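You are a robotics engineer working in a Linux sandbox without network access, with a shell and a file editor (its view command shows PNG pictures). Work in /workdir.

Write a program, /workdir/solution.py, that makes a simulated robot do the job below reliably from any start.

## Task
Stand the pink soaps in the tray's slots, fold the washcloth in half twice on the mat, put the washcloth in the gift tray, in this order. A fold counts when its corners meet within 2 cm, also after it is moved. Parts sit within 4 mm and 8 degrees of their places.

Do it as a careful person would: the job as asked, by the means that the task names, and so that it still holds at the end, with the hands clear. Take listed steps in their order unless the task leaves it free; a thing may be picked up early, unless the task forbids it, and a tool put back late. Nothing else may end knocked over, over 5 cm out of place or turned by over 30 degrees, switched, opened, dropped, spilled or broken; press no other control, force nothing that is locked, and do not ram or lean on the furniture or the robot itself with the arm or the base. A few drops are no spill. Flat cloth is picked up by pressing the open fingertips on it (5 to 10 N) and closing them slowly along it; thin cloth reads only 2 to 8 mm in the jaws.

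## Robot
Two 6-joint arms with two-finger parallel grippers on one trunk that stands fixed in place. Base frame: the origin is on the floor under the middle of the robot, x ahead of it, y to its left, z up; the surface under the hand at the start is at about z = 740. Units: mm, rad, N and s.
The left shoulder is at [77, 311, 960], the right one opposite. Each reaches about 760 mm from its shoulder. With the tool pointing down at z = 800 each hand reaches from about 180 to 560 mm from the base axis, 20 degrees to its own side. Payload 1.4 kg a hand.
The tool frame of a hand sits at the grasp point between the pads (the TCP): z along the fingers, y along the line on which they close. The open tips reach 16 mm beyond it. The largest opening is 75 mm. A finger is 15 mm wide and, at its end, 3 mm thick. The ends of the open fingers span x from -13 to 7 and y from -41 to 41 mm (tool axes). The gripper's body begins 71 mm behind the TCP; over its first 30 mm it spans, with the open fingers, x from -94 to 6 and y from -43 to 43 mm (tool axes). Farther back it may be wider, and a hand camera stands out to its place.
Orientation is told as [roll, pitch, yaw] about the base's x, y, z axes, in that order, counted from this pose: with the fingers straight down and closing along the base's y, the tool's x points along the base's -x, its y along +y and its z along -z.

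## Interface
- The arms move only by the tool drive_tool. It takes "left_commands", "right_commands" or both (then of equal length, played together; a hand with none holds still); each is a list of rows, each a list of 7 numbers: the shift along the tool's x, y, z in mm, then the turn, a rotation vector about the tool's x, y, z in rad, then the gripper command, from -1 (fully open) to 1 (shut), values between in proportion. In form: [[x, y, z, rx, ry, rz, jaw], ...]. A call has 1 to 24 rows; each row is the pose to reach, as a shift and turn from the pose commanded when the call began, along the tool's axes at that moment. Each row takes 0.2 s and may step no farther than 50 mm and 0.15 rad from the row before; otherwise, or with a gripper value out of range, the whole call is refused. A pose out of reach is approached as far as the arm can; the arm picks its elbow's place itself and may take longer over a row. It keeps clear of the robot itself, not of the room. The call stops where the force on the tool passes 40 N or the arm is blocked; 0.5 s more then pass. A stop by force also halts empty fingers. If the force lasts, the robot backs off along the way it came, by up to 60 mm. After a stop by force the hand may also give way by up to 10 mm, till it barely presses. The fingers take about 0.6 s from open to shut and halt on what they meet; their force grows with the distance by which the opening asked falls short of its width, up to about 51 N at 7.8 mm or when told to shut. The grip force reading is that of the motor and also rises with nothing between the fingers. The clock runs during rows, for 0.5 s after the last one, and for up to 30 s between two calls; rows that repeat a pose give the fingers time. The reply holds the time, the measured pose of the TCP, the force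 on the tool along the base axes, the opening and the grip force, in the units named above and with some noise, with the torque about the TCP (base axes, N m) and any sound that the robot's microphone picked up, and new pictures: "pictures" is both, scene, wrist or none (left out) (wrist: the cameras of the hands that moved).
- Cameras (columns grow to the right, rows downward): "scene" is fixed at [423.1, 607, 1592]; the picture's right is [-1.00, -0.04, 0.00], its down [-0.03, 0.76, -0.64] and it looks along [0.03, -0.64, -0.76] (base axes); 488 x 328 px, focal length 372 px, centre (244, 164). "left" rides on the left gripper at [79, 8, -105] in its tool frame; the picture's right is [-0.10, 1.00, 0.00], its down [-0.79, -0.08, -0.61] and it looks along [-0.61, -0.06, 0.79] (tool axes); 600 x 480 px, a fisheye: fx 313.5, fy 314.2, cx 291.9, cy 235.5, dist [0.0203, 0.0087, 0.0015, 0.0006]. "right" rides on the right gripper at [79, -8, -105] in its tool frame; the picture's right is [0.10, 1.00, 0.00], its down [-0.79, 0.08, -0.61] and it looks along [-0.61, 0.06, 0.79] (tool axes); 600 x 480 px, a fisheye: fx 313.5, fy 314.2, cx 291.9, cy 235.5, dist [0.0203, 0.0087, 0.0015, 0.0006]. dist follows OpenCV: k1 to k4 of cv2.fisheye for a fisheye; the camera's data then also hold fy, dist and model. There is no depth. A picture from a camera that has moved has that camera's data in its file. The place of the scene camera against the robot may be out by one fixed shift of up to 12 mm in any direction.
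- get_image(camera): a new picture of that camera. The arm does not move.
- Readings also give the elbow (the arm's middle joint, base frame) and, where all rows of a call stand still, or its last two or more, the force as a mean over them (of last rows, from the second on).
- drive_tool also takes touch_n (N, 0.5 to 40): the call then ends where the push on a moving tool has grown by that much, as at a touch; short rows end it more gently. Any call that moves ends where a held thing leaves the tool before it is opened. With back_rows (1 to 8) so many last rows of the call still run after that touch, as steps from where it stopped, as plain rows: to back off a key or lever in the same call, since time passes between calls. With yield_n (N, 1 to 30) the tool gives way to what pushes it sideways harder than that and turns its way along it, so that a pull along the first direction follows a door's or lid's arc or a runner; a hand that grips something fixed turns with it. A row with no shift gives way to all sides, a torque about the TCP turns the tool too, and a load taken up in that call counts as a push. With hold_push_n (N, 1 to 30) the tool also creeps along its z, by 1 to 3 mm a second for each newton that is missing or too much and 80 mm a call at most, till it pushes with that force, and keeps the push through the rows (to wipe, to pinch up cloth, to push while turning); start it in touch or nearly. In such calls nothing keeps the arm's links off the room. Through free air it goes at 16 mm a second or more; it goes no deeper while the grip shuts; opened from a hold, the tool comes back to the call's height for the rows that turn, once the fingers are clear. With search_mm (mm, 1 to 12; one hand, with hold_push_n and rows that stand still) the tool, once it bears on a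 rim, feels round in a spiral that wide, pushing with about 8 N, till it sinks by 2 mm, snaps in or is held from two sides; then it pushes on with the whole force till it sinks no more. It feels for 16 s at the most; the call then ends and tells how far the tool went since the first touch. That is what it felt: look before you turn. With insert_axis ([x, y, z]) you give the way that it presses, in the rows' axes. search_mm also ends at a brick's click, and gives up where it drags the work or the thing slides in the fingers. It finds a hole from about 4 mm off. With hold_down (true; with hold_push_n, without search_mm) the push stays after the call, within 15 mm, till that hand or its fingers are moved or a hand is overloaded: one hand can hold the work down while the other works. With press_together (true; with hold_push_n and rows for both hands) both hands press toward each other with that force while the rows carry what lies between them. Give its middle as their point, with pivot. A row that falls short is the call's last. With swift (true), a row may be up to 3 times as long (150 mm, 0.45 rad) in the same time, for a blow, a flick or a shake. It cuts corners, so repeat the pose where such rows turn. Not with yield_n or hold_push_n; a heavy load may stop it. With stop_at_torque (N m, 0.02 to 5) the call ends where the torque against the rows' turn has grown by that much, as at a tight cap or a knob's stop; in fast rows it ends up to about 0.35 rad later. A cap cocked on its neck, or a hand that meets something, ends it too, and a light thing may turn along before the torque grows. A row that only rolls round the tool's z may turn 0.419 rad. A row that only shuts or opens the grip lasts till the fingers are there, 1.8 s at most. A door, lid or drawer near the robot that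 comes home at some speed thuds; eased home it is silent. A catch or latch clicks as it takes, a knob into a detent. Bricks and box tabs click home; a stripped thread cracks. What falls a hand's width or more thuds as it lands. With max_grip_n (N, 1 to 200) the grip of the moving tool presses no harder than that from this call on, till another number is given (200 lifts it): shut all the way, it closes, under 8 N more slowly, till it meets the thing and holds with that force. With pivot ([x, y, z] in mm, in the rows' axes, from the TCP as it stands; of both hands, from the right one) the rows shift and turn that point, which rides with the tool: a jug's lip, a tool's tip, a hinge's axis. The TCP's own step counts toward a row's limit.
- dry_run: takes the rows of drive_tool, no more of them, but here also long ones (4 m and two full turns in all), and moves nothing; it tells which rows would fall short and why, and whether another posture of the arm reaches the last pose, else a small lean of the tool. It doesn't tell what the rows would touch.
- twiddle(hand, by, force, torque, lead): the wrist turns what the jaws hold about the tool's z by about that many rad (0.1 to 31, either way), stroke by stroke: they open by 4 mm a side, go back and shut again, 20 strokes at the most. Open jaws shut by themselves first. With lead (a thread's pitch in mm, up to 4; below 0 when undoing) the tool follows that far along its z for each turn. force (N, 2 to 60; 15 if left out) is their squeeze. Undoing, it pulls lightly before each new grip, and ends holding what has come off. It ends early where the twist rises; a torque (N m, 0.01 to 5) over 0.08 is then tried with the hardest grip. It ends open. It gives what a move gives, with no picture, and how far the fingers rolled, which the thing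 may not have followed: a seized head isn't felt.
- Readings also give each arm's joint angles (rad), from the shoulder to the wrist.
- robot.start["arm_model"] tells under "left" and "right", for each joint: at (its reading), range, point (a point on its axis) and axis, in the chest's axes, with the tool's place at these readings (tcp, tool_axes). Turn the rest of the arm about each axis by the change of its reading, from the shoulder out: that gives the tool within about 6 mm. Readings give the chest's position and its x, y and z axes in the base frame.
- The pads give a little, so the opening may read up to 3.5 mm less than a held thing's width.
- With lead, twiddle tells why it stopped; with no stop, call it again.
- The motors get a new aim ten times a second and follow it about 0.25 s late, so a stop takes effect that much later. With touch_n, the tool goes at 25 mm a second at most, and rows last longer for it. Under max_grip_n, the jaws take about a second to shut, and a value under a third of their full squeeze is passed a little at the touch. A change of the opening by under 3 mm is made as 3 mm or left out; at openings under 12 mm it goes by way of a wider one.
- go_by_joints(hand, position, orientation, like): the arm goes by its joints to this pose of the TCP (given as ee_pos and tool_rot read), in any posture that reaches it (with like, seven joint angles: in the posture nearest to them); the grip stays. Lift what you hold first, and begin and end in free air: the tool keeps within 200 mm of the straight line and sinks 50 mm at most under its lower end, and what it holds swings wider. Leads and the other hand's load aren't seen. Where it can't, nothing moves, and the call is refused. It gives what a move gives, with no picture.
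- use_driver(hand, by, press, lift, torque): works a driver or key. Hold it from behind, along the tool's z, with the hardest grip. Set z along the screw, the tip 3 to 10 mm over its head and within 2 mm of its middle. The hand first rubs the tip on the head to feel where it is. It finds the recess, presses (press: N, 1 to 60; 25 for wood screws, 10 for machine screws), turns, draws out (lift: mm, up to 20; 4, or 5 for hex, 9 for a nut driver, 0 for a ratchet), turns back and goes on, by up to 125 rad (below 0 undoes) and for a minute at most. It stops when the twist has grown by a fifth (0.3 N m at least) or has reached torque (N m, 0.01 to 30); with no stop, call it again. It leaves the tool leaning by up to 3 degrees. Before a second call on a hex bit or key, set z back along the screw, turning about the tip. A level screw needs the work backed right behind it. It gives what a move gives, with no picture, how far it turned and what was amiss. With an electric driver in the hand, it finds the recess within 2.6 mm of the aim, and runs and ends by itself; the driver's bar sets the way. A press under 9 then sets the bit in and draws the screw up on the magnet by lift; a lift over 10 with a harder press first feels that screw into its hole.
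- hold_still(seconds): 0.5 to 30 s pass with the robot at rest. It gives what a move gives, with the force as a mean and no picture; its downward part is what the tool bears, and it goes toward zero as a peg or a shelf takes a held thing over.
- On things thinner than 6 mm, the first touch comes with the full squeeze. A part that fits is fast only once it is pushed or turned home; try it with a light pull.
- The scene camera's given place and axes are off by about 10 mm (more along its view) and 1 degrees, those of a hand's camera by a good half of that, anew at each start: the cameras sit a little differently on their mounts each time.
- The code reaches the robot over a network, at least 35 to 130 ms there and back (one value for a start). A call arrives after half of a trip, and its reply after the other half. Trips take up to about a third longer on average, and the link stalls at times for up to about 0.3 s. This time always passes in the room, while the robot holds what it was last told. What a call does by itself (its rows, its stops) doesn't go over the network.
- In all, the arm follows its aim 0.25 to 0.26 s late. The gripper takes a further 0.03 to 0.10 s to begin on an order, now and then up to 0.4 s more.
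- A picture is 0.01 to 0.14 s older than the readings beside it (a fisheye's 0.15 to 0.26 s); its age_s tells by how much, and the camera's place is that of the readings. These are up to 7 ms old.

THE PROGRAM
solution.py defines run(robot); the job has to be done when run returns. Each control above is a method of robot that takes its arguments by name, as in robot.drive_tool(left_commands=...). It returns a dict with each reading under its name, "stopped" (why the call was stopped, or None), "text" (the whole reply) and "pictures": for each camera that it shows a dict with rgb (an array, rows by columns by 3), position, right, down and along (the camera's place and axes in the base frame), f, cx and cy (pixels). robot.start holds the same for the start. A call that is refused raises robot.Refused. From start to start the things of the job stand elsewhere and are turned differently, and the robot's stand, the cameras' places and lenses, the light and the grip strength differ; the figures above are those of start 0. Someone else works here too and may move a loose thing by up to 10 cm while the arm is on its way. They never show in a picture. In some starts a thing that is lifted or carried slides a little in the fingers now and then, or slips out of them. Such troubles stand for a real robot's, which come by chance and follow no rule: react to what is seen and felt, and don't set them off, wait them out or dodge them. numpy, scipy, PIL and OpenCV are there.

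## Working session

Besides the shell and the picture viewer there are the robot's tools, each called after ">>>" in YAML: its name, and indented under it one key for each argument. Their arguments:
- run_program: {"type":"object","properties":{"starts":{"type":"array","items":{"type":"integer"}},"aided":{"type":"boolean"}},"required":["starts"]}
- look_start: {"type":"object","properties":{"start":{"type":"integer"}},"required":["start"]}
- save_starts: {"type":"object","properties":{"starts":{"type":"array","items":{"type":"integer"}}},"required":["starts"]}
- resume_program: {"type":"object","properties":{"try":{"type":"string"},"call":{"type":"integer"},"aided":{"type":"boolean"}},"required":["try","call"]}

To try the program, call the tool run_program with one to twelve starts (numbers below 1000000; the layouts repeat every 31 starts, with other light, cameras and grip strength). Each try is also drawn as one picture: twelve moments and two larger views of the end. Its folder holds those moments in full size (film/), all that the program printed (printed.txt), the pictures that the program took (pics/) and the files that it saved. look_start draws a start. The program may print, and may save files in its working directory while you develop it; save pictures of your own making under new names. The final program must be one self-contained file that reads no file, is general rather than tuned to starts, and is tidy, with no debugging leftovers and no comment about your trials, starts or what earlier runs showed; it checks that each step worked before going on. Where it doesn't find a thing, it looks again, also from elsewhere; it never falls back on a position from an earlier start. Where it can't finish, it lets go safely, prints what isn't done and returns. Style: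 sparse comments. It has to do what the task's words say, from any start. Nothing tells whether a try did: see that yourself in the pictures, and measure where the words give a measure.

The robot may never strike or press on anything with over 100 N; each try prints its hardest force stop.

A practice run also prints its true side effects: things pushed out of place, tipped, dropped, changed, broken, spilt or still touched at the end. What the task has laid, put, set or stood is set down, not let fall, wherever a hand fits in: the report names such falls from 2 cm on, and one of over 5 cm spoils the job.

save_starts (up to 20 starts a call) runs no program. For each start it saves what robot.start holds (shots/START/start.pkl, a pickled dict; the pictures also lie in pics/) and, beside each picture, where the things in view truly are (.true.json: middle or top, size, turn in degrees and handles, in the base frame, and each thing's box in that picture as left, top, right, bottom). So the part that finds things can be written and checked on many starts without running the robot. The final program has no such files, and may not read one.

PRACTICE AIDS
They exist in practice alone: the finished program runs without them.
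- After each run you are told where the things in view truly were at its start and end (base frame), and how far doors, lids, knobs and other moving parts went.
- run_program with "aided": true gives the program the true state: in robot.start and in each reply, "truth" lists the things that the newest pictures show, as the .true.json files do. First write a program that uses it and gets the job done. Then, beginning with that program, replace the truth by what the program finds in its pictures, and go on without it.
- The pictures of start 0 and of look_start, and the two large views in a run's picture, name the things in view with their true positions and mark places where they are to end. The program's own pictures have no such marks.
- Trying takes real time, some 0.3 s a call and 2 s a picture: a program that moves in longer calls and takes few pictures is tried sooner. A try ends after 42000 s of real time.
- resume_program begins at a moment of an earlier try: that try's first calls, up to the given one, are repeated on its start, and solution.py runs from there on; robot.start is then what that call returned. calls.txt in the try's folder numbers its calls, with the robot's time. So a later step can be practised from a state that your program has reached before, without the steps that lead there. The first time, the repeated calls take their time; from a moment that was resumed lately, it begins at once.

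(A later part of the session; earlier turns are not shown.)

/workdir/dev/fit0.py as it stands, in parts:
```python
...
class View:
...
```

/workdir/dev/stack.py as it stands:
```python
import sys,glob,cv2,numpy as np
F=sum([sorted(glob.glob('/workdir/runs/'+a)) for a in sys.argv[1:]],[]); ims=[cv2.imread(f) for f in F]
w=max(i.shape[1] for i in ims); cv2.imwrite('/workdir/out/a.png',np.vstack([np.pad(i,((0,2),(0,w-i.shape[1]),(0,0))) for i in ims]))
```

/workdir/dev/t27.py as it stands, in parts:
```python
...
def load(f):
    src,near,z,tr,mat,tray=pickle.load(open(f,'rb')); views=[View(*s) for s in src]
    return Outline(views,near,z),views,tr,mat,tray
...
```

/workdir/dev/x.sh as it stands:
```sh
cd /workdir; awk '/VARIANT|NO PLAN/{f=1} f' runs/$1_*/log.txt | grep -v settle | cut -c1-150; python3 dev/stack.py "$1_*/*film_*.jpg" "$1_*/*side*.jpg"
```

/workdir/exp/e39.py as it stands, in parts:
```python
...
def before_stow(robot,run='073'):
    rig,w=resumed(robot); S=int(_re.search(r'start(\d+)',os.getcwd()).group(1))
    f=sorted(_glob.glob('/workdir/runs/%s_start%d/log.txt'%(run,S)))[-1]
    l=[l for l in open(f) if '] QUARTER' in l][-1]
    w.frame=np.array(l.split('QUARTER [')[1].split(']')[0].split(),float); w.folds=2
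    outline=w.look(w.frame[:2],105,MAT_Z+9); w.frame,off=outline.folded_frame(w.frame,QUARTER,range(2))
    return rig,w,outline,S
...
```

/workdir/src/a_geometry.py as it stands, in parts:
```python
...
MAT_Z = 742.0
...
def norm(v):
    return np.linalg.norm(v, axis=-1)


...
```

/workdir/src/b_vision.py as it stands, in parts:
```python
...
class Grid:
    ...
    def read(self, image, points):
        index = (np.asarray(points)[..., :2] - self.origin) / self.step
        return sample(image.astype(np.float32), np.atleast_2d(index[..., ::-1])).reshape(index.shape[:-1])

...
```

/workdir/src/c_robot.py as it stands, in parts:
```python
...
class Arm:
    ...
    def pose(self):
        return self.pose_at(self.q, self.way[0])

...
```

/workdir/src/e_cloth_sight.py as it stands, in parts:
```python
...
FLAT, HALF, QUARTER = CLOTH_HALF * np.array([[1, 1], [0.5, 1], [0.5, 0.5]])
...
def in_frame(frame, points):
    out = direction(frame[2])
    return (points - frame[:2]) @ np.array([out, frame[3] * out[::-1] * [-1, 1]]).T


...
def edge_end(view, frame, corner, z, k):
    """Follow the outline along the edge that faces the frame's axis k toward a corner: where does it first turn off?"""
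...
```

>>> resume_program:
  try: "073_start36"
  call: 379
  aided: true

```text
start 36: the program ran to its end; ended at 865 s after 101 calls; force stops 0; side effects: none; picture: runs/074_start36/film.png
truly, at the start (base frame, mm): gift tray middle [495.0, -287.0, 756.0], turned -80.0 degrees; guest soap middle [343.0, 256.0, 767.0], turned -88.0 degrees; guest soap middle [411.0, 240.0, 767.0], turned -92.0 degrees; guest soap middle [487.0, 257.0, 767.0], turned -4.0 degrees; guest soap middle [579.0, 298.0, 767.0], turned -169.0 degrees; washcloth middle [422.0, 40.0, 760.0], its own corners [[472.0, 52.0, 745.0], [494.0, -48.0, 745.0], [294.0, 36.0, 742.0], [412.0, 183.0, 746.0]], 41% lying open; mat top [488.0, 10.0, 742.0], turned -90.0 degrees; gift tray top [489.0, -254.0, 746.0], turned -80.0 degrees; brown mailer right front ear middle [370.0, 483.0, 741.0], turned to -0.0 degrees (shut 90.0, open 0.0); brown mailer front wall middle [369.0, 590.0, 741.0], turned to 0.0 degrees (shut 90.0, open 0.0); brown mailer right outer wall middle [447.0, 474.0, 741.0], turned to -0.0 degrees (shut 90.0, open 0.0); brown mailer right wall top middle [447.0, 443.0, 741.0], turned to -0.0 degrees (shut 90.0, open 0.0); brown mailer right inner wall middle [447.0, 413.0, 741.0], turned to -0.0 degrees (shut 90.0, open 0.0); banded soap bar middle [448.0, 320.0, 755.0], turned -4.0 degrees; brown mailer middle [447.0, 590.0, 741.0], turned -90.0 degrees; brown mailer left front ear middle [370.0, 697.0, 741.0], turned to -0.0 degrees (shut 90.0, open 0.0)
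truly, at the end (base frame, mm): gift tray middle [494.0, -288.0, 756.0], turned -80.0 degrees; guest soap middle [583.0, -367.0, 772.0], turned 100.0 degrees; guest soap middle [485.0, -385.0, 772.0], turned 100.0 degrees; guest soap middle [535.0, -377.0, 772.0], turned 100.0 degrees; guest soap middle [435.0, -393.0, 772.0], turned 99.0 degrees; washcloth middle [491.0, -267.0, 760.0], its own corners [[418.0, -214.0, 763.0], [422.0, -208.0, 767.0], [414.0, -225.0, 775.0], [413.0, -217.0, 751.0]], 26% lying open; mat top [488.0, 10.0, 742.0], turned -90.0 degrees; gift tray top [489.0, -254.0, 746.0], turned -80.0 degrees; brown mailer right front ear middle [370.0, 483.0, 741.0], turned to -0.0 degrees (shut 90.0, open 0.0); banded soap bar middle [448.0, 320.0, 755.0], turned -4.0 degrees; brown mailer right inner wall middle [447.0, 413.0, 741.0], turned to -0.0 degrees (shut 90.0, open 0.0); brown mailer right wall top middle [447.0, 443.0, 741.0], turned to -0.0 degrees (shut 90.0, open 0.0); brown mailer right outer wall middle [447.0, 474.0, 741.0], turned to -0.0 degrees (shut 90.0, open 0.0); brown mailer front wall middle [369.0, 590.0, 741.0], turned to 0.0 degrees (shut 90.0, open 0.0)
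truly, parts that move: brown mailer right front ear turns from 90 (shut) to 0 (open) degrees: -0 at the start, -0 to -0 on the way, -0 at the end; brown mailer front wall turns from 90 (shut) to 0 (open) degrees: 0 at the start, 0 to 0 on the way, 0 at the end; brown mailer right outer wall turns from 90 (shut) to 0 (open) degrees: -0 at the start, -0 to -0 on the way, -0 at the end; brown mailer right wall top turns from 90 (shut) to 0 (open) degrees: -0 at the start, -0 to -0 on the way, -0 at the end; brown mailer right inner wall turns from 90 (shut) to 0 (open) degrees: -0 at the start, -0 to -0 on the way, -0 at the end; brown mailer left front ear turns from 90 (shut) to 0 (open) degrees: -0 at the start, -0 to -0 on the way, -0 at the end; brown mailer right back ear turns from 90 (shut) to 0 (open) degrees: 0 at the start, 0 to 0 on the way, 0 at the end; brown mailer right lid wing turns from 90 (shut) to 0 (open) degrees: 0 at the start, 0 to 0 on the way, 0 at the end
```

```bash
cd /workdir && sh dev/x.sh 074
```

```text
[71 822s] VARIANT b.8 H64
[73 822s] before B(-69,-66,4) (6,-5,12) (8,-8,18) (2,7,24) span 16 tray [ 494. -287.]
[79 836s] pressed [-2.2 -2.6  6.2  8.6]
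[81 838s] shut (11.3, array([-3.81, 11.88])) C (-63,-73,15) (-60,-75,21) (-69,-61,27) (-70,-66,4) span 17
[82 838s] gripped B(-70,-66,4) (6,-8,11) (9,-10,17) (0,5,23) span 17 tray [ 494. -287.]
[85 841s]   at 63 B(-70,-44,4) (5,-7,8) (8,-11,13) (0,3,20) span 16 tray [ 494. -287.]
[87 844s]   at 64 B(-65,-41,4) (5,-7,8) (9,-10,13) (-1,3,19) span 16 tray [ 494. -287.]
[90 846s]   at 65 B(-68,-50,5) (7,-9,13) (10,-12,17) (-0,-3,38) span 16 tray [ 494. -287.]
[93 848s]   at 19 B(-69,-69,9) (5,-2,12) (10,-7,16) (-0,7,24) span 18 tray [ 494. -287.]
[97 856s] released B(-70,-50,9) (5,-2,12) (10,-7,16) (-0,8,24) span 19 tray [ 494. -288.]
```

View /workdir/out/a.png

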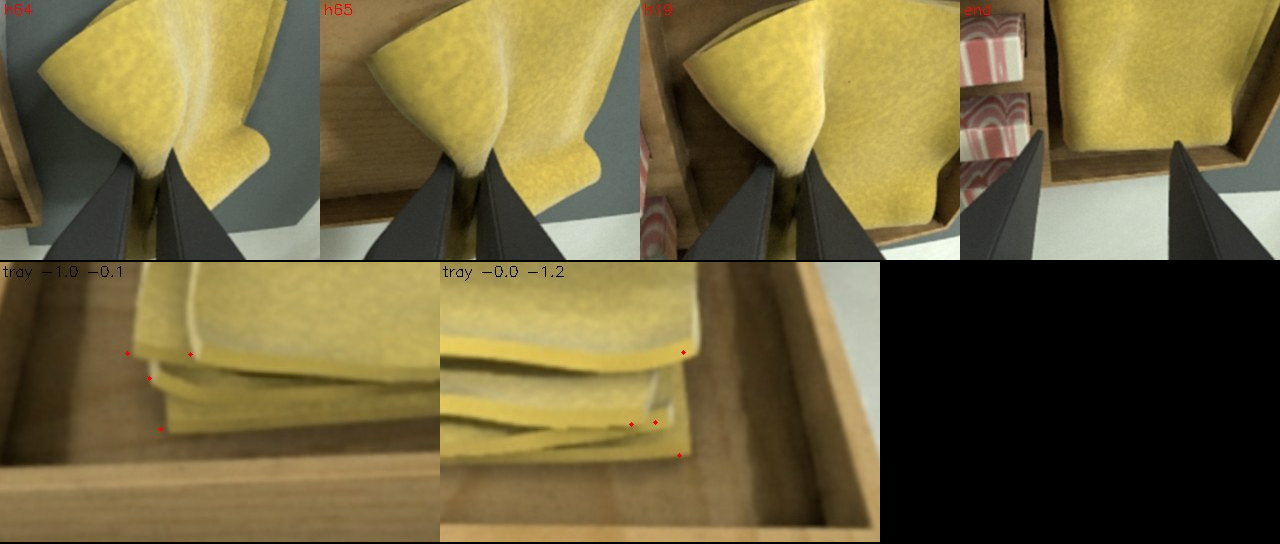

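```bash
cd /workdir && tail -22 runs/073_start36/log.txt | grep -v settle | cut -c1-190; ls runs/*/k*_side.pkl | wc -l; cat dev/ed.py dev/t26.py dev/off.py; grep -n "def yellow" -A12 src/b_vision.py; grep -n "def wood" -A8 src/b_vision.py
```

```text
[403 721s]   at 46 C (-64,-71,13) (-61,-75,17) (-72,-53,31) (-70,-74,3) span 24
[406 722s]   at 32 C (-71,-54,50) (-69,-55,56) (-81,-30,53) (-78,-62,41) span 32
[408 724s]   at 20 C (-69,-60,36) (-66,-60,47) (-80,-46,38) (-75,-65,33) span 20
[414 729s]   at 87 C (-69,-59,34) (-66,-59,45) (-79,-44,37) (-76,-64,31) span 20
[419 737s]   tray? 433 1628
[427 750s]   slot cover 0 1.00
[427 750s]   slot cover 1 1.00
[427 750s]   slot cover 2 1.00
[427 750s]   slot cover 3 0.99
[427 750s] tray [ 494.55 -308.62  741.47  -79.65] 293 479 [0, 1, 2, 3]
[435 767s] look [ 480.2  -247.33] 18179 True [0.66 0.73 1.   1.26] C (-69,-59,34) (-66,-59,45) (-79,-44,37) (-76,-64,31) span 20
[435 767s]   folded? [ 479.66 -245.76    0.26   -1.  ] [ 0.42 -0.21 -0.13 -5.89] [[-6.0, 8.0], [-2.0, 2.0], [-1.0, 1.0], [-8.0, -4.0]]
[436 767s] IN TRAY [ 479.66 -245.76    0.26   -1.  ] C (-61,-61,34) (-58,-61,45) (-72,-47,37) (-67,-66,31) span 20
[439 772s]   seen [-73.9 -41.7] [-71.9 -48.6] [-75.4 -43.1] [-68.4 -65.1] true (-67,-66,31) (-61,-61,34) (-72,-47,37) (-58,-61,45)
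[439 772s]   spread 24.1
[439 772s]   plan <<run_path>.Task object at 0x7fe9ed56c8d0> cost 0.80 0.00 [('right', [[58.0, 0.0], [58.0, 0.0]])]
[443 782s] pressed [-0.7  1.9 20.2  1.7]
[448 786s] stroked [-20. -30.] [ 0. -9.] short [ 0.09 -2.16] z 20.36 [-0.2 -2.   2. ] C (-61,-62,21) (-55,-63,31) (-71,-48,31) (-66,-65,16) span 22
[452 790s]   seen [-74.9 -45.7] [-71.6 -45.5] [-76.4 -41.6] [-66.9 -60.4] true (-66,-65,16) (-62,-62,23) (-75,-45,30) (-57,-66,32)
[452 790s]   spread 21.0
[452 790s] TROUBLE would unfold
22
def sub(f,a,b):
    f='/workdir/src/'+f if '/' not in f else f
    s=open(f).read(); assert s.count(a)==1,(f,a,s.count(a)); open(f,'w').write(s.replace(a,b))
def between(f,a,b,new):
    f='/workdir/src/'+f if '/' not in f else f
    s=open(f).read(); assert s.count(a)==1,(f,a,s.count(a)); i=s.index(a); j=s.index(b,i+len(a)); open(f,'w').write(s[:i]+new+s[j:])
exec(open('/workdir/dev/off.py').read())
V='-v' in sys.argv
if not V: note=lambda *a:None
for S in map(int,[a for a in sys.argv[1:] if a!='-v']):
    rig,w,cloth,T=setup(S); t=time.time()
    C=np.array(cloth['own_corners'])[:,:2]; mid=np.array(cloth.get('centre',cloth.get('top')))[:2]
    corners=[(at_height(C[i],MAT_Z),heading(mid-C[i]),0) for i in (3,2)]; O=type('O',(),{'centre':mid})
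    def loc(f): return np.r_[to_local(rig.mat,at_height(f,0))[:2],np.degrees(wrap(f[2]-heading(rig.mat[1][:,0]))),f[3]].round().astype(int).tolist()
    fr,co=w.flat_places(); out=[S,'best',loc(fr[0]),round(co[0],1)]
    p=w.plan_spreading(corners,O,fr,co)
    if not p:
        p=w.plan_dragging(CORNER_GRIP,corners[0],O,fr[0,:2],200); out+=['DRAG',p and loc(p[1])]; flat=fr[0]
    else: flat=p[1][:4]; out+=['spread',loc(flat),round(p[0],1)]
    O.centre=flat[:2]
    ps=[None] if 1 else [w.plan_spreading([(spots(flat,FLAT*c,MAT_Z),heading(flat[:2]-spots(flat,FLAT*c,MAT_Z)[:2]),0) for c in cs],O,fr,co) for cs in ([(-1,1),(-1,-1)],[(1,1),(1,-1)])]
    out+=['again',[p and (loc(p[1]),round(float(p[0]),1)) for p in ps]]
    if ps[0]: flat=ps[0][1][:4]
    p=w.plan_first_fold(flat); out+=['f1',p and (loc(p[1]),int(p[1][8]),round(float(p[0]),1))]
    if p:
        half=moved(p[1][:4],hand=p[1][8]); p=best_plan(rig,rig.arms,w.finishing_costs(half[None]).ravel(),lambda arm:[second_fold(arm,half)],w.things())
        out+=['f2',p and (p[1].name[0],round(float(p[0]),1)),'off',int(np.abs(to_local(rig.mat,placed(half,rim(HALF,300,0)[0])[:,:3])[:,:2]).max()-170)]
        q=moved(half,across=-CLOTH_HALF/2); beds,askew=w.beds(q[3]); c=stowing_cost(rig.right,q,beds,w.soaps.tray)+askew
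        p=best_plan(rig,beds,c,lambda bed:[into_tray(rig.right,q,bed,w.soaps.tray)],w.things())
        out+=['stow',round(c.min(),1),p and (round(float(p[0]),1),np.degrees(p[2][rig.right][[0,4,6,-1],3]).round().astype(int).tolist(),np.degrees(p[2][rig.right][[0,-1],4]).round().astype(int).tolist())]
    print(*out,'%.0fs'%(time.time()-t),flush=True)
exec(open('/workdir/dev/lib.py').read())
class Rb:
    def __init__(s,S): s.start=pickle.load(open(f'/workdir/shots/{S}/start.pkl','rb'))
    def get_image(s,camera): return {'stopped':None,'text':'','pictures':s.start['pictures']}
def setup(S):
    rig=Rig(Rb(S)); T=things(S)
    mat=[t for t in T if t['name']=='mat'][0]; tray=[t for t in T if t['name']=='gift tray' and 'centre' in t][0]
    c=np.array(mat['top'],float); yaw=heading(c)+wrap(np.radians(mat['yaw'])-heading(c),np.pi/2)
    rig.mat=(at_height(c,MAT_Z),rot_z(yaw))
    soaps=Soaps(rig); soaps.tray=(at_height(tray['centre'],TABLE_Z),rot_z(np.radians(tray['yaw']))); soaps.filled=[0,1,2,3]
    bar=[t for t in T if 'banded' in t['name']]
    soaps.heaps=[None]+[Box((np.array(b['centre'],float),rot_z(np.radians(b['yaw']))),np.array(b['size'])/2) for b in bar[:1]]
    for a in rig.arms: a.q=a.goal=rig.rests[a]
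    cloth=[t for t in T if t['name']=='washcloth'][0]
    return rig,Washcloth(rig,soaps),cloth,T
127:    def yellow(self):
128-        """Wood in the cloth's shadow looks yellow too, but is redder than the most of what does."""
129-        rough = ramp(-self.blue, 0.22, 0.34) * ramp(-self.blue - 2.4 * self.red, -0.04, 0.04) * self.lit
130-        tint = self.red + 0.13 * self.blue
131-        return rough * ramp(np.median(np.r_[tint[rough > 0.9], 0.06]) - tint, -0.095, -0.055)
132-
133-    def green(self):
134-        return ramp(-self.red, 0.14, 0.22) * self.lit
135-
136-    def pink(self):
137-        return ramp(self.red + 0.8 * self.blue, 0.05, 0.13) * ramp(self.red, 0.08, 0.14) * self.lit
138-
139-    def pinkness(self):
123:    def wood(self):
124-        hue = -self.blue / np.maximum(self.red, 0.02)
125-        return ramp(self.red, 0.1, 0.16) * ramp(hue, 0.8, 1.1) * ramp(-hue, -2.7, -2.3) * self.lit
126-
127-    def yellow(self):
128-        """Wood in the cloth's shadow looks yellow too, but is redder than the most of what does."""
129-        rough = ramp(-self.blue, 0.22, 0.34) * ramp(-self.blue - 2.4 * self.red, -0.04, 0.04) * self.lit
130-        tint = self.red + 0.13 * self.blue
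131-        return rough * ramp(np.median(np.r_[tint[rough > 0.9], 0.06]) - tint, -0.095, -0.055)
```

```bash
cd /workdir && cat dev/lib.py | head -40; cat > dev/t74.py <<'EOF'
# bottom corner from slanting side views against the truth
exec(open('/workdir/dev/lib.py').read())
import glob
ims=[]
for f in sorted(sum([glob.glob('/workdir/runs/'+a) for a in sys.argv[1:]],[])):
    d=pickle.load(open(f,'rb')); views=[View(*s) for s in d[0]]; frame=d[1]; C=d[-1]
    if C is None: continue
    L=np.c_[in_frame(frame,C[:,:2]),C[:,2]-MAT_Z]; L=L[np.argsort(L[:,2])]
    if norm(L[:,:2]+QUARTER).max()>60: continue
    floor=MAT_Z+(3 if 'side' in f else 0)
    for v in views:
        e=v.pose[0]; s=(in_frame(frame,e[:2])+QUARTER)/(e[2]-floor)
        if s[0]>-0.55 or abs(s[1])>0.6: continue
        try: b=edge_end(v,frame,-QUARTER,floor+2,0)
        except Surprise: b=np.array([np.nan]*2)
        print(f.split('runs/')[1][:32].ljust(32),s.round(1),'err',(b-L[0,:2]).round(),'B',L[0].round(),'others',(L[1:]-L[0]).round().astype(int).tolist())
EOF
python3 dev/t74.py "*/k*_side.pkl" "*/k*_rim_*.pkl"
```

```text
import glob,pickle,json,time,os,sys
for _f in sorted(glob.glob('/workdir/src/*.py')): exec(compile(open(_f).read(),_f,'exec'))
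exec(compile(open('/workdir/dev/hooks.py').read(),'hooks','exec'))
np.set_printoptions(precision=2,suppress=True,linewidth=220)
def things(s):
    o={}
    for c in ['scene','right','left']:
        for t in json.load(open(f'/workdir/shots/{s%31}/pics/000_{c}.true.json'))['things']: o[(t['name'],tuple(t.get('centre',t.get('top'))))]=t
    return list(o.values())
def sheet(ims,n,f=1.0,name='out/a.png'):
    h=max(i.shape[0] for i in ims); w=max(i.shape[1] for i in ims)
    ims=[np.pad(i if i.ndim==3 else np.dstack([i]*3),((0,h-i.shape[0]),(0,w-i.shape[1]),(0,0))) for i in ims]
    while len(ims)%n: ims.append(ims[0]*0)
    im=np.vstack([np.hstack(ims[i:i+n]) for i in range(0,len(ims),n)]).astype(np.uint8)
    cv2.imwrite('/workdir/'+name,cv2.resize(im,None,fx=f,fy=f,interpolation=cv2.INTER_AREA if f<1 else cv2.INTER_CUBIC))
048_start0/k005_rim_quarter.pkl  [-1.1 -0.1] err [-1.  2.] B [-66. -68.   3.] others [[-3, -2, 7], [-1, -8, 15], [-1, 5, 19]]
048_start0/k006_rim_tray.pkl     [-1.1 -0. ] err [-1.  8.] B [-58. -67.   7.] others [[-10, 7, 5], [-6, -1, 11], [-11, 16, 17]]
066_start43/k007_side.pkl        [-0.9 -0. ] err [-0. -7.] B [-60. -64.   3.] others [[-2, -8, 9], [-2, -8, 17], [5, 1, 23]]
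066_start43/k014_side.pkl        [-1.1  0.1] err [-3. 26.] B [-53. -50.   8.] others [[5, -20, 4], [8, -24, 9], [6, -12, 29]]
066_start43/k015_side.pkl        [-0.8 -0.6] err [2. 3.] B [-53. -50.   8.] others [[5, -20, 4], [8, -24, 9], [6, -12, 29]]
067_start43/k003_side.pkl        [-0.9  0.1] err [ 1. -8.] B [-62. -65.   3.] others [[-2, -8, 9], [-2, -8, 17], [5, 1, 23]]
067_start43/k004_side.pkl        [-0.6 -0.4] err [-0. -8.] B [-62. -65.   3.] others [[-2, -8, 9], [-2, -8, 17], [5, 1, 23]]
068_start43/k004_side.pkl        [-1.   0.1] err [-16. -31.] B [-31. -52.   8.] others [[-21, -31, 0], [-26, -34, 19], [-12, -25, 28]]
068_start43/k005_side.pkl        [-0.7 -0.5] err [-16. -29.] B [-31. -52.   8.] others [[-21, -31, 0], [-26, -34, 19], [-12, -25, 28]]
069_start43/k004_side.pkl        [-1.  0.] err [2. 1.] B [-58. -59.   8.] others [[1, -11, 11], [7, -17, 20], [7, -6, 30]]
070_start43/k004_side.pkl        [-1.   0.1] err [0. 8.] B [-60. -49.   7.] others [[5, -21, 0], [4, -27, 5], [6, -18, 19]]
071_start43/k004_side.pkl        [-1.   0.1] err [10.  1.] B [-71. -59.   9.] others [[8, -19, 8], [10, -20, 16], [20, -10, 22]]
072_start60/k008_side.pkl        [-1.1  0.1] err [16. -4.] B [-79. -63.   6.] others [[5, -4, 8], [6, -9, 17], [-8, 23, 20]]
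073_start36/k052_side.pkl        [-1.   0.2] err [ 7. 16.] B [-76. -64.  31.] others [[6, 5, 3], [-3, 20, 6], [9, 5, 14]]
074_start36/k008_side.pkl        [-0.9  0.1] err [3. 3.] B [-70. -60.   9.] others [[5, -2, 12], [10, -7, 16], [0, 8, 24]]
```

```bash
cd /workdir && cat > dev/t75.py <<'EOF'
# strokes: what was asked, how the corners moved
import glob,re,sys,numpy as np
def cs(l): return np.array([list(map(int,c)) for c in re.findall(r'\((-?\d+),(-?\d+),(-?\d+)\)',l.split(' C ')[1])])
num=r'-?\d+\.?\d*'
H=[];Q=[]
for f in sorted(sum([glob.glob('/workdir/runs/%s*/log.txt'%p) for p in sys.argv[1:]],[])):
    A=None
    for l in open(f):
        if ' C (' not in l: continue
        if '] HALF' in l or '] QUARTER' in l or '] IN TRAY' in l:
            A=cs(l); kind=l.split('] ')[1].split()[0]
            if kind=='HALF':
                m=[i for i in range(4) if A[i,1]<0]; p=[i for i in range(4) if A[i,1]>0]
                if len(m)!=2: A=None; continue
                o=sorted(m,key=lambda i:A[i,2])+sorted(p,key=lambda i:A[i,2])
            else: o=np.argsort(A[:,2])
        if '] stroked' in l and A is not None:
            v=np.array(re.findall(num,l.split('stroked')[1].split(' C ')[0]),float); B=cs(l); d=(B-A)[o,:2]; A=B
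            s='%s at %4d ask (%3d,%3d) '%(f.split('/')[-2].replace('_start','_').ljust(6),v[1],v[2],v[3])
            if kind=='HALF':
                near,far=(d[1]-d[0],d[3]-d[2]) if v[1]<0 else (d[3]-d[2],d[1]-d[0]); H.append(s+'near (%3d,%3d) far (%3d,%3d) B %d'%(*near,*far,np.abs(d[[0,2]]).max()))
            else: Q.append(s+kind[:2]+' '+' '.join('(%3d,%3d)'%tuple(x) for x in d))
print('\n'.join(H)); print('\n'.join(Q))
EOF
python3 dev/t75.py 054 057 058 059 062 065 073
```

```text
054_21 at  -92 ask (-18, -8) near (  8,  4) far ( -4, -3) B 10
054_21 at  -92 ask ( -6, -7) near (  2,  2) far ( -2, -3) B 3
054_21 at  -92 ask (  0,-25) near (  0,-15) far ( -6,-16) B 2
054_21 at  -92 ask (  0, -8) near (  1, -2) far ( -2, -3) B 0
054_21 at  -92 ask ( 13, -2) near (  0,  2) far ( -2, -2) B 1
054_21 at  -92 ask (  0,-23) near (  1, -9) far ( -4,-10) B 2
054_21 at  -92 ask (  0,-13) near (  2, -8) far ( -5, -8) B 0
054_21 at  -92 ask ( 15, -1) near (  1,  1) far ( -1,  0) B 3
054_21 at  -92 ask ( 13,  0) near (  5,  1) far ( -1, -1) B 1
054_22 at  -92 ask (-16,-15) near ( -4, -8) far ( -4, -7) B 2
054_22 at  -92 ask (-10,-11) near ( -2, -1) far (  0,  0) B 1
054_22 at  -92 ask ( -9, -7) near ( -2,  1) far ( -1,  0) B 0
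054_22 at  -92 ask ( -7, -8) near (  0, -1) far (  0, -1) B 0
054_22 at  -92 ask (-21,  1) near (-18,  3) far (  0,  0) B 0
054_4  at  -92 ask (  0,-23) near ( -1, -6) far ( -3, -6) B 2
054_4  at  -92 ask (  0,-16) near (  2,-13) far ( -6,-13) B 0
054_8  at  -92 ask (-19, -4) near (-12, -1) far (  0,  0) B 1
057_1  at   92 ask ( 12, -1) near (  3, -3) far (  0,  0) B 0
057_1  at  -92 ask (-13,  0) near ( 12, -2) far ( -1,  1) B 12
057_25 at  -92 ask (  0,-18) near (  1, -5) far ( -3, -7) B 0
057_25 at  -92 ask (  0,-13) near (  3,-10) far ( -6,-12) B 0
057_25 at   92 ask ( 19,  3) near ( 13,  0) far ( -2,  5) B 0
057_3  at   44 ask ( 27,  1) near ( -6,  2) far ( -2,  3) B 12
057_3  at   44 ask (  0,  8) near ( -5,  1) far ( -2,  5) B 6
057_3  at   44 ask ( 17, -1) near ( -2, -3) far (  0,  3) B 3
057_3  at   44 ask ( 13,  1) near ( -3,  0) far (  0, -1) B 4
057_3  at  -92 ask (  0,-16) near (  2,-11) far ( -3,-13) B 1
057_3  at   48 ask ( 28,  1) near ( 10, -4) far ( -1,  5) B 2
057_3  at   48 ask ( 20,  4) near (  6, -4) far ( -2,  5) B 2
057_3  at   48 ask ( -2,  9) near ( 10, -3) far (  0,  1) B 12
057_7  at  -92 ask ( -6,-18) near (  0, -5) far ( -4, -7) B 0
057_7  at  -92 ask ( -6,-13) near ( -2, -9) far ( -5, -7) B 0
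057_9  at  -92 ask (  0,-19) near ( -1,-10) far ( -5,-11) B 0
057_9  at  -92 ask (  0, -8) near (  0, -1) far (  0, -1) B 0
057_9  at   92 ask ( 18, -4) near (  4, -2) far (  1,  2) B 7
057_9  at  -92 ask (  0, -8) near (  0, -1) far (  0,  3) B 1
058_10 at  -92 ask (  0,-15) near (  1, -8) far ( -3, -6) B 2
058_10 at  -92 ask (  0, -8) near (  1, -5) far ( -1, -4) B 1
058_10 at   40 ask ( 23,  2) near (  6, -5) far ( -1,  7) B 1
058_10 at   40 ask (  0,  9) near (  2,  1) far ( -1,  4) B 1
058_13 at  -92 ask (  0,-16) near (  2,-13) far ( -7,-11) B 1
058_13 at   92 ask ( 14,  2) near (  4,  1) far (  0,  2) B 0
058_14 at  -92 ask (-16,-15) near (-10,-11) far ( -9, -9) B 2
058_16 at  -92 ask (-12,-16) near ( -5,-10) far ( -4, -8) B 1
058_16 at  -92 ask ( -5,-11) near ( -2, -2) far ( -3, -4) B 1
058_16 at  -92 ask ( -3, -7) near (  0, -1) far (  0, -1) B 0
059_17 at  -92 ask (  0,-16) near (  3,-11) far ( -4,-11) B 0
059_17 at  -92 ask ( 15, -2) near (  4, -1) far ( -3, -3) B 0
059_17 at   92 ask ( 15,  0) near (  6,  1) far (  3,  0) B 1
059_18 at  -92 ask (-24, -9) near ( -8, -1) far (  0,  0) B 3
059_18 at  -92 ask (-16, -9) near ( -3, -3) far ( -2, -4) B 1
059_18 at  -92 ask (-12, -6) near ( -8, -1) far (  0, -1) B 0
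059_18 at   92 ask (-16, -3) near (-16, -4) far (  2,  1) B 0
059_19 at  -92 ask (-19,-15) near (-12,-11) far (-11,-11) B 2
062_20 at  -92 ask (  0,-32) near (  1, -9) far ( -7,-10) B 16
062_20 at  -92 ask (  0,-17) near ( -1, -1) far (  0,  0) B 10
062_20 at  -92 ask (  0,-15) near (  4,-10) far ( -5,-11) B 0
062_20 at  -92 ask ( 17, -3) near (  7, -2) far ( -1, -1) B 3
062_24 at  -92 ask ( -3,-13) near (  0, -5) far ( -1, -1) B 2
062_24 at  -92 ask (  0,-10) near (  1, -6) far ( -4, -6) B 0
062_26 at   92 ask (  0,  7) near (  0,  1) far (  0,  0) B 1
062_26 at  -92 ask (-25,  4) near ( -7, -1) far (  0,  0) B 14
062_26 at   92 ask ( 23,  4) near (  8,  1) far ( -1,  5) B 5
062_26 at   92 ask ( 16,  4) near (  2,  1) far ( -1,  1) B 2
062_28 at   92 ask ( 24,  1) near (-13,  1) far (  0,  2) B 16
062_28 at  -92 ask (-14,  2) near ( -6,  3) far ( -2, -1) B 2
062_30 at  -92 ask (  0,-22) near (  1,-11) far ( -3,-10) B 1
062_30 at  -92 ask (  0,-10) near (  1, -3) far ( -2, -2) B 0
062_30 at  -92 ask (  0, -7) near (  0,  0) far (  0,  0) B 0
062_30 at  -92 ask (  0, -9) near (  1, -1) far ( -3, -6) B 0
062_30 at  -92 ask (  0,-16) near ( -1, -6) far ( -1, -7) B 1
062_30 at  -92 ask (  0,-12) near (  1, -3) far (  0, -3) B 0
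062_30 at  -92 ask (  0, -9) near (  1, -4) far ( -2, -5) B 0
065_33 at  -92 ask (  0,-21) near (  1,-12) far ( -3,-11) B 0
065_33 at  -92 ask (  0,-11) near (  0, -5) far ( -3, -7) B 0
065_33 at   92 ask ( 15,  3) near ( 10,  2) far (  0,  3) B 0
065_33 at  -92 ask ( 13, -4) near (  5, -1) far ( -5, -1) B 0
065_43 at  -92 ask (  0,-11) near ( -1, -3) far ( -2, -5) B 0
065_43 at   92 ask ( 17, -2) near (  5, -2) far (  0, -2) B 0
065_43 at   92 ask ( 13,  0) near (  1, -1) far (  0,  1) B 0
065_43 at  -92 ask ( 12, -2) near (  2,  1) far ( -1,  1) B 3
065_57 at  -92 ask (  0,-13) near ( -1, -8) far ( -1, -5) B 1
065_57 at   92 ask ( 14, -3) near (  3, -3) far (  0,  0) B 0
065_60 at  -92 ask (-19,  4) near (-14,  3) far (  0,  0) B 0
065_89 at  -92 ask (  0,-12) near (  4,-10) far ( -3, -8) B 1
065_89 at   92 ask ( 15,  3) near (  1, -2) far ( -2,  5) B 0
065_89 at   92 ask ( 13,  2) near (  3,  1) far ( -1,  2) B 1
073_31 at  -72 ask (  0,-26) near (  5,-18) far (-15,-19) B 0
073_36 at  -92 ask (-17,-14) near ( -4, -5) far ( -2, -5) B 1
073_36 at  -92 ask ( -9, -8) near ( -4, -3) far ( -2, -2) B 0
073_36 at   92 ask (-15, -3) near ( -5, -3) far ( -3, -2) B 2
073_51 at  -84 ask (-21, -2) near (-11, -2) far (  0,  0) B 4
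054_21 at  -30 ask (  1,-13) QU (  0, -1) (  1, -7) (  1, -7) (  2, -7)
054_21 at  -30 ask (  1, -8) QU (  0,  0) (  1, -4) (  0, -6) (  1, -6)
054_22 at  -30 ask (  2,-23) QU (  0,  0) (  2, -7) (  1, -9) (  2,-19)
054_22 at  -30 ask ( -3, -9) QU (  0, -1) (  0,  0) (  0, -2) (  0, -9)
054_4  at  -29 ask (  5, -8) QU (  0,  0) (  0, -1) (  3, -3) (  4, -3)
057_23 at  -24 ask (-16, -7) QU (  0, -1) ( -4, -2) ( -8, -3) (-13, -2)
057_25 at  -10 ask ( -3, 13) QU (  0,  0) (  0,  2) ( -3,  7) ( -3,  9)
057_25 at  -27 ask (  5, -6) IN ( -3, -3) ( -2, -3) ( -1, -3) (  2, -3)
057_25 at  -30 ask ( -2, -6) IN ( -2, -6) ( -3, -6) ( -1, -7) ( -2, -6)
057_25 at  -30 ask ( -1, -7) IN ( -3, -7) ( -3, -7) ( -1, -8) ( -2, -8)
057_3  at  -11 ask ( -8, 18) QU (  0,  0) (  0,  3) ( -1,  5) ( -3,  7)
057_3  at  -10 ask ( -1, 10) QU (  0,  0) (  0, -1) (  0,  0) ( -2,  1)
057_3  at  -10 ask (  1,  9) QU (  0,  0) (  0,  0) ( -1, -1) ( -1,  1)
057_9  at  -29 ask ( -5, -9) QU (  0,  0) (  0,  0) (  0, -4) (  0, -6)
058_14 at  -29 ask (  3, -8) QU (  0,  0) (  0,  0) (  1, -1) (  4, -4)
058_14 at  -30 ask (  2,-21) IN ( -3, -5) ( -2, -2) (  4,-14) (  4,-21)
058_14 at  -30 ask (  0,-12) IN (  0,  1) (  0,  1) (  1, -1) (  0, -2)
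058_14 at  -30 ask (  0,-15) IN (  0, -2) (  0, -1) ( 11, -9) ( 14,  3)
058_14 at  -30 ask (  2, -9) IN (  0, -1) (  2, -1) (  0,  0) (  0, -1)
058_14 at  -30 ask (  1, -8) IN (  1,  1) (  0,  0) ( -2,  1) ( -2,  1)
058_16 at  -10 ask (  2, 10) QU (  0,  0) (  0,  0) (  1,  2) ( -1,  5)
058_16 at  -30 ask (  4,-17) IN (  1,-16) (  1,-15) (  4,-18) (  4,-16)
058_16 at  -30 ask (  5,-16) IN (  4, -8) (  3,-12) (  5,-13) (  2,-13)
058_16 at  -29 ask (  6,-13) IN (  2,  0) (  5,-10) (  7,  0) (  7, -5)
058_16 at  -29 ask (  7,-12) IN (  2,  0) (  2, -4) (  2,  0) (  1,  0)
058_16 at  -28 ask (  7, -9) IN (  1,  0) (  2, -2) (  1, -1) ( -1, -1)
059_17 at  -13 ask ( -7,  7) QU (  0,  0) ( -2,  3) ( -4,  4) ( -4,  6)
059_17 at  -23 ask ( 11, -3) IN ( 10, -4) ( 11, -3) ( 10, -3) ( 17, -3)
059_18 at  -12 ask ( -4,  5) QU (  0,  0) (  0,  0) (  1,  1) (  1,  0)
062_24 at  -12 ask (-10, 13) QU (  0,  0) ( -4,  4) ( -7,  7) ( -7, 10)
062_26 at  -28 ask (-15,-20) QU (  0, -1) ( -5,-14) ( -7,-16) ( -6,-16)
062_28 at  -30 ask (  1,-13) QU (  0,  0) (  0, -1) (  0, -5) (  2, -9)
062_28 at  -30 ask (  1, -7) QU (  0,  0) (  1, -1) (  1, -2) (  1, -2)
062_28 at  -19 ask ( -7,  0) QU (  0,  0) (  0,  0) (  0,  1) ( -5,  2)
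065_60 at  -18 ask ( -7,  2) QU ( -1,  0) (  0,  0) (  0,  0) ( -1,  1)
073_31 at  -10 ask ( -1, 11) QU (  0,  0) (  0,  1) (  0,  1) ( -2,  5)
073_31 at  -11 ask (  2,  7) QU (  0,  0) (  0,  0) (  0,  1) (  1,  1)
073_31 at  -10 ask (  1,  7) QU (  0,  0) ( -1,  0) (  0,  1) (  1,  1)
073_36 at  -30 ask (  0, -9) IN (  1,  1) (  0, -1) (  1, -1) (  3, -2)
073_51 at  -29 ask ( -4,-11) QU (  0,  0) (  0, -3) (  0, -4) (  2, -5)
073_51 at  -30 ask ( -2, -6) QU (  0,  0) (  0, -3) (  1, -3) ( -1, -3)
```

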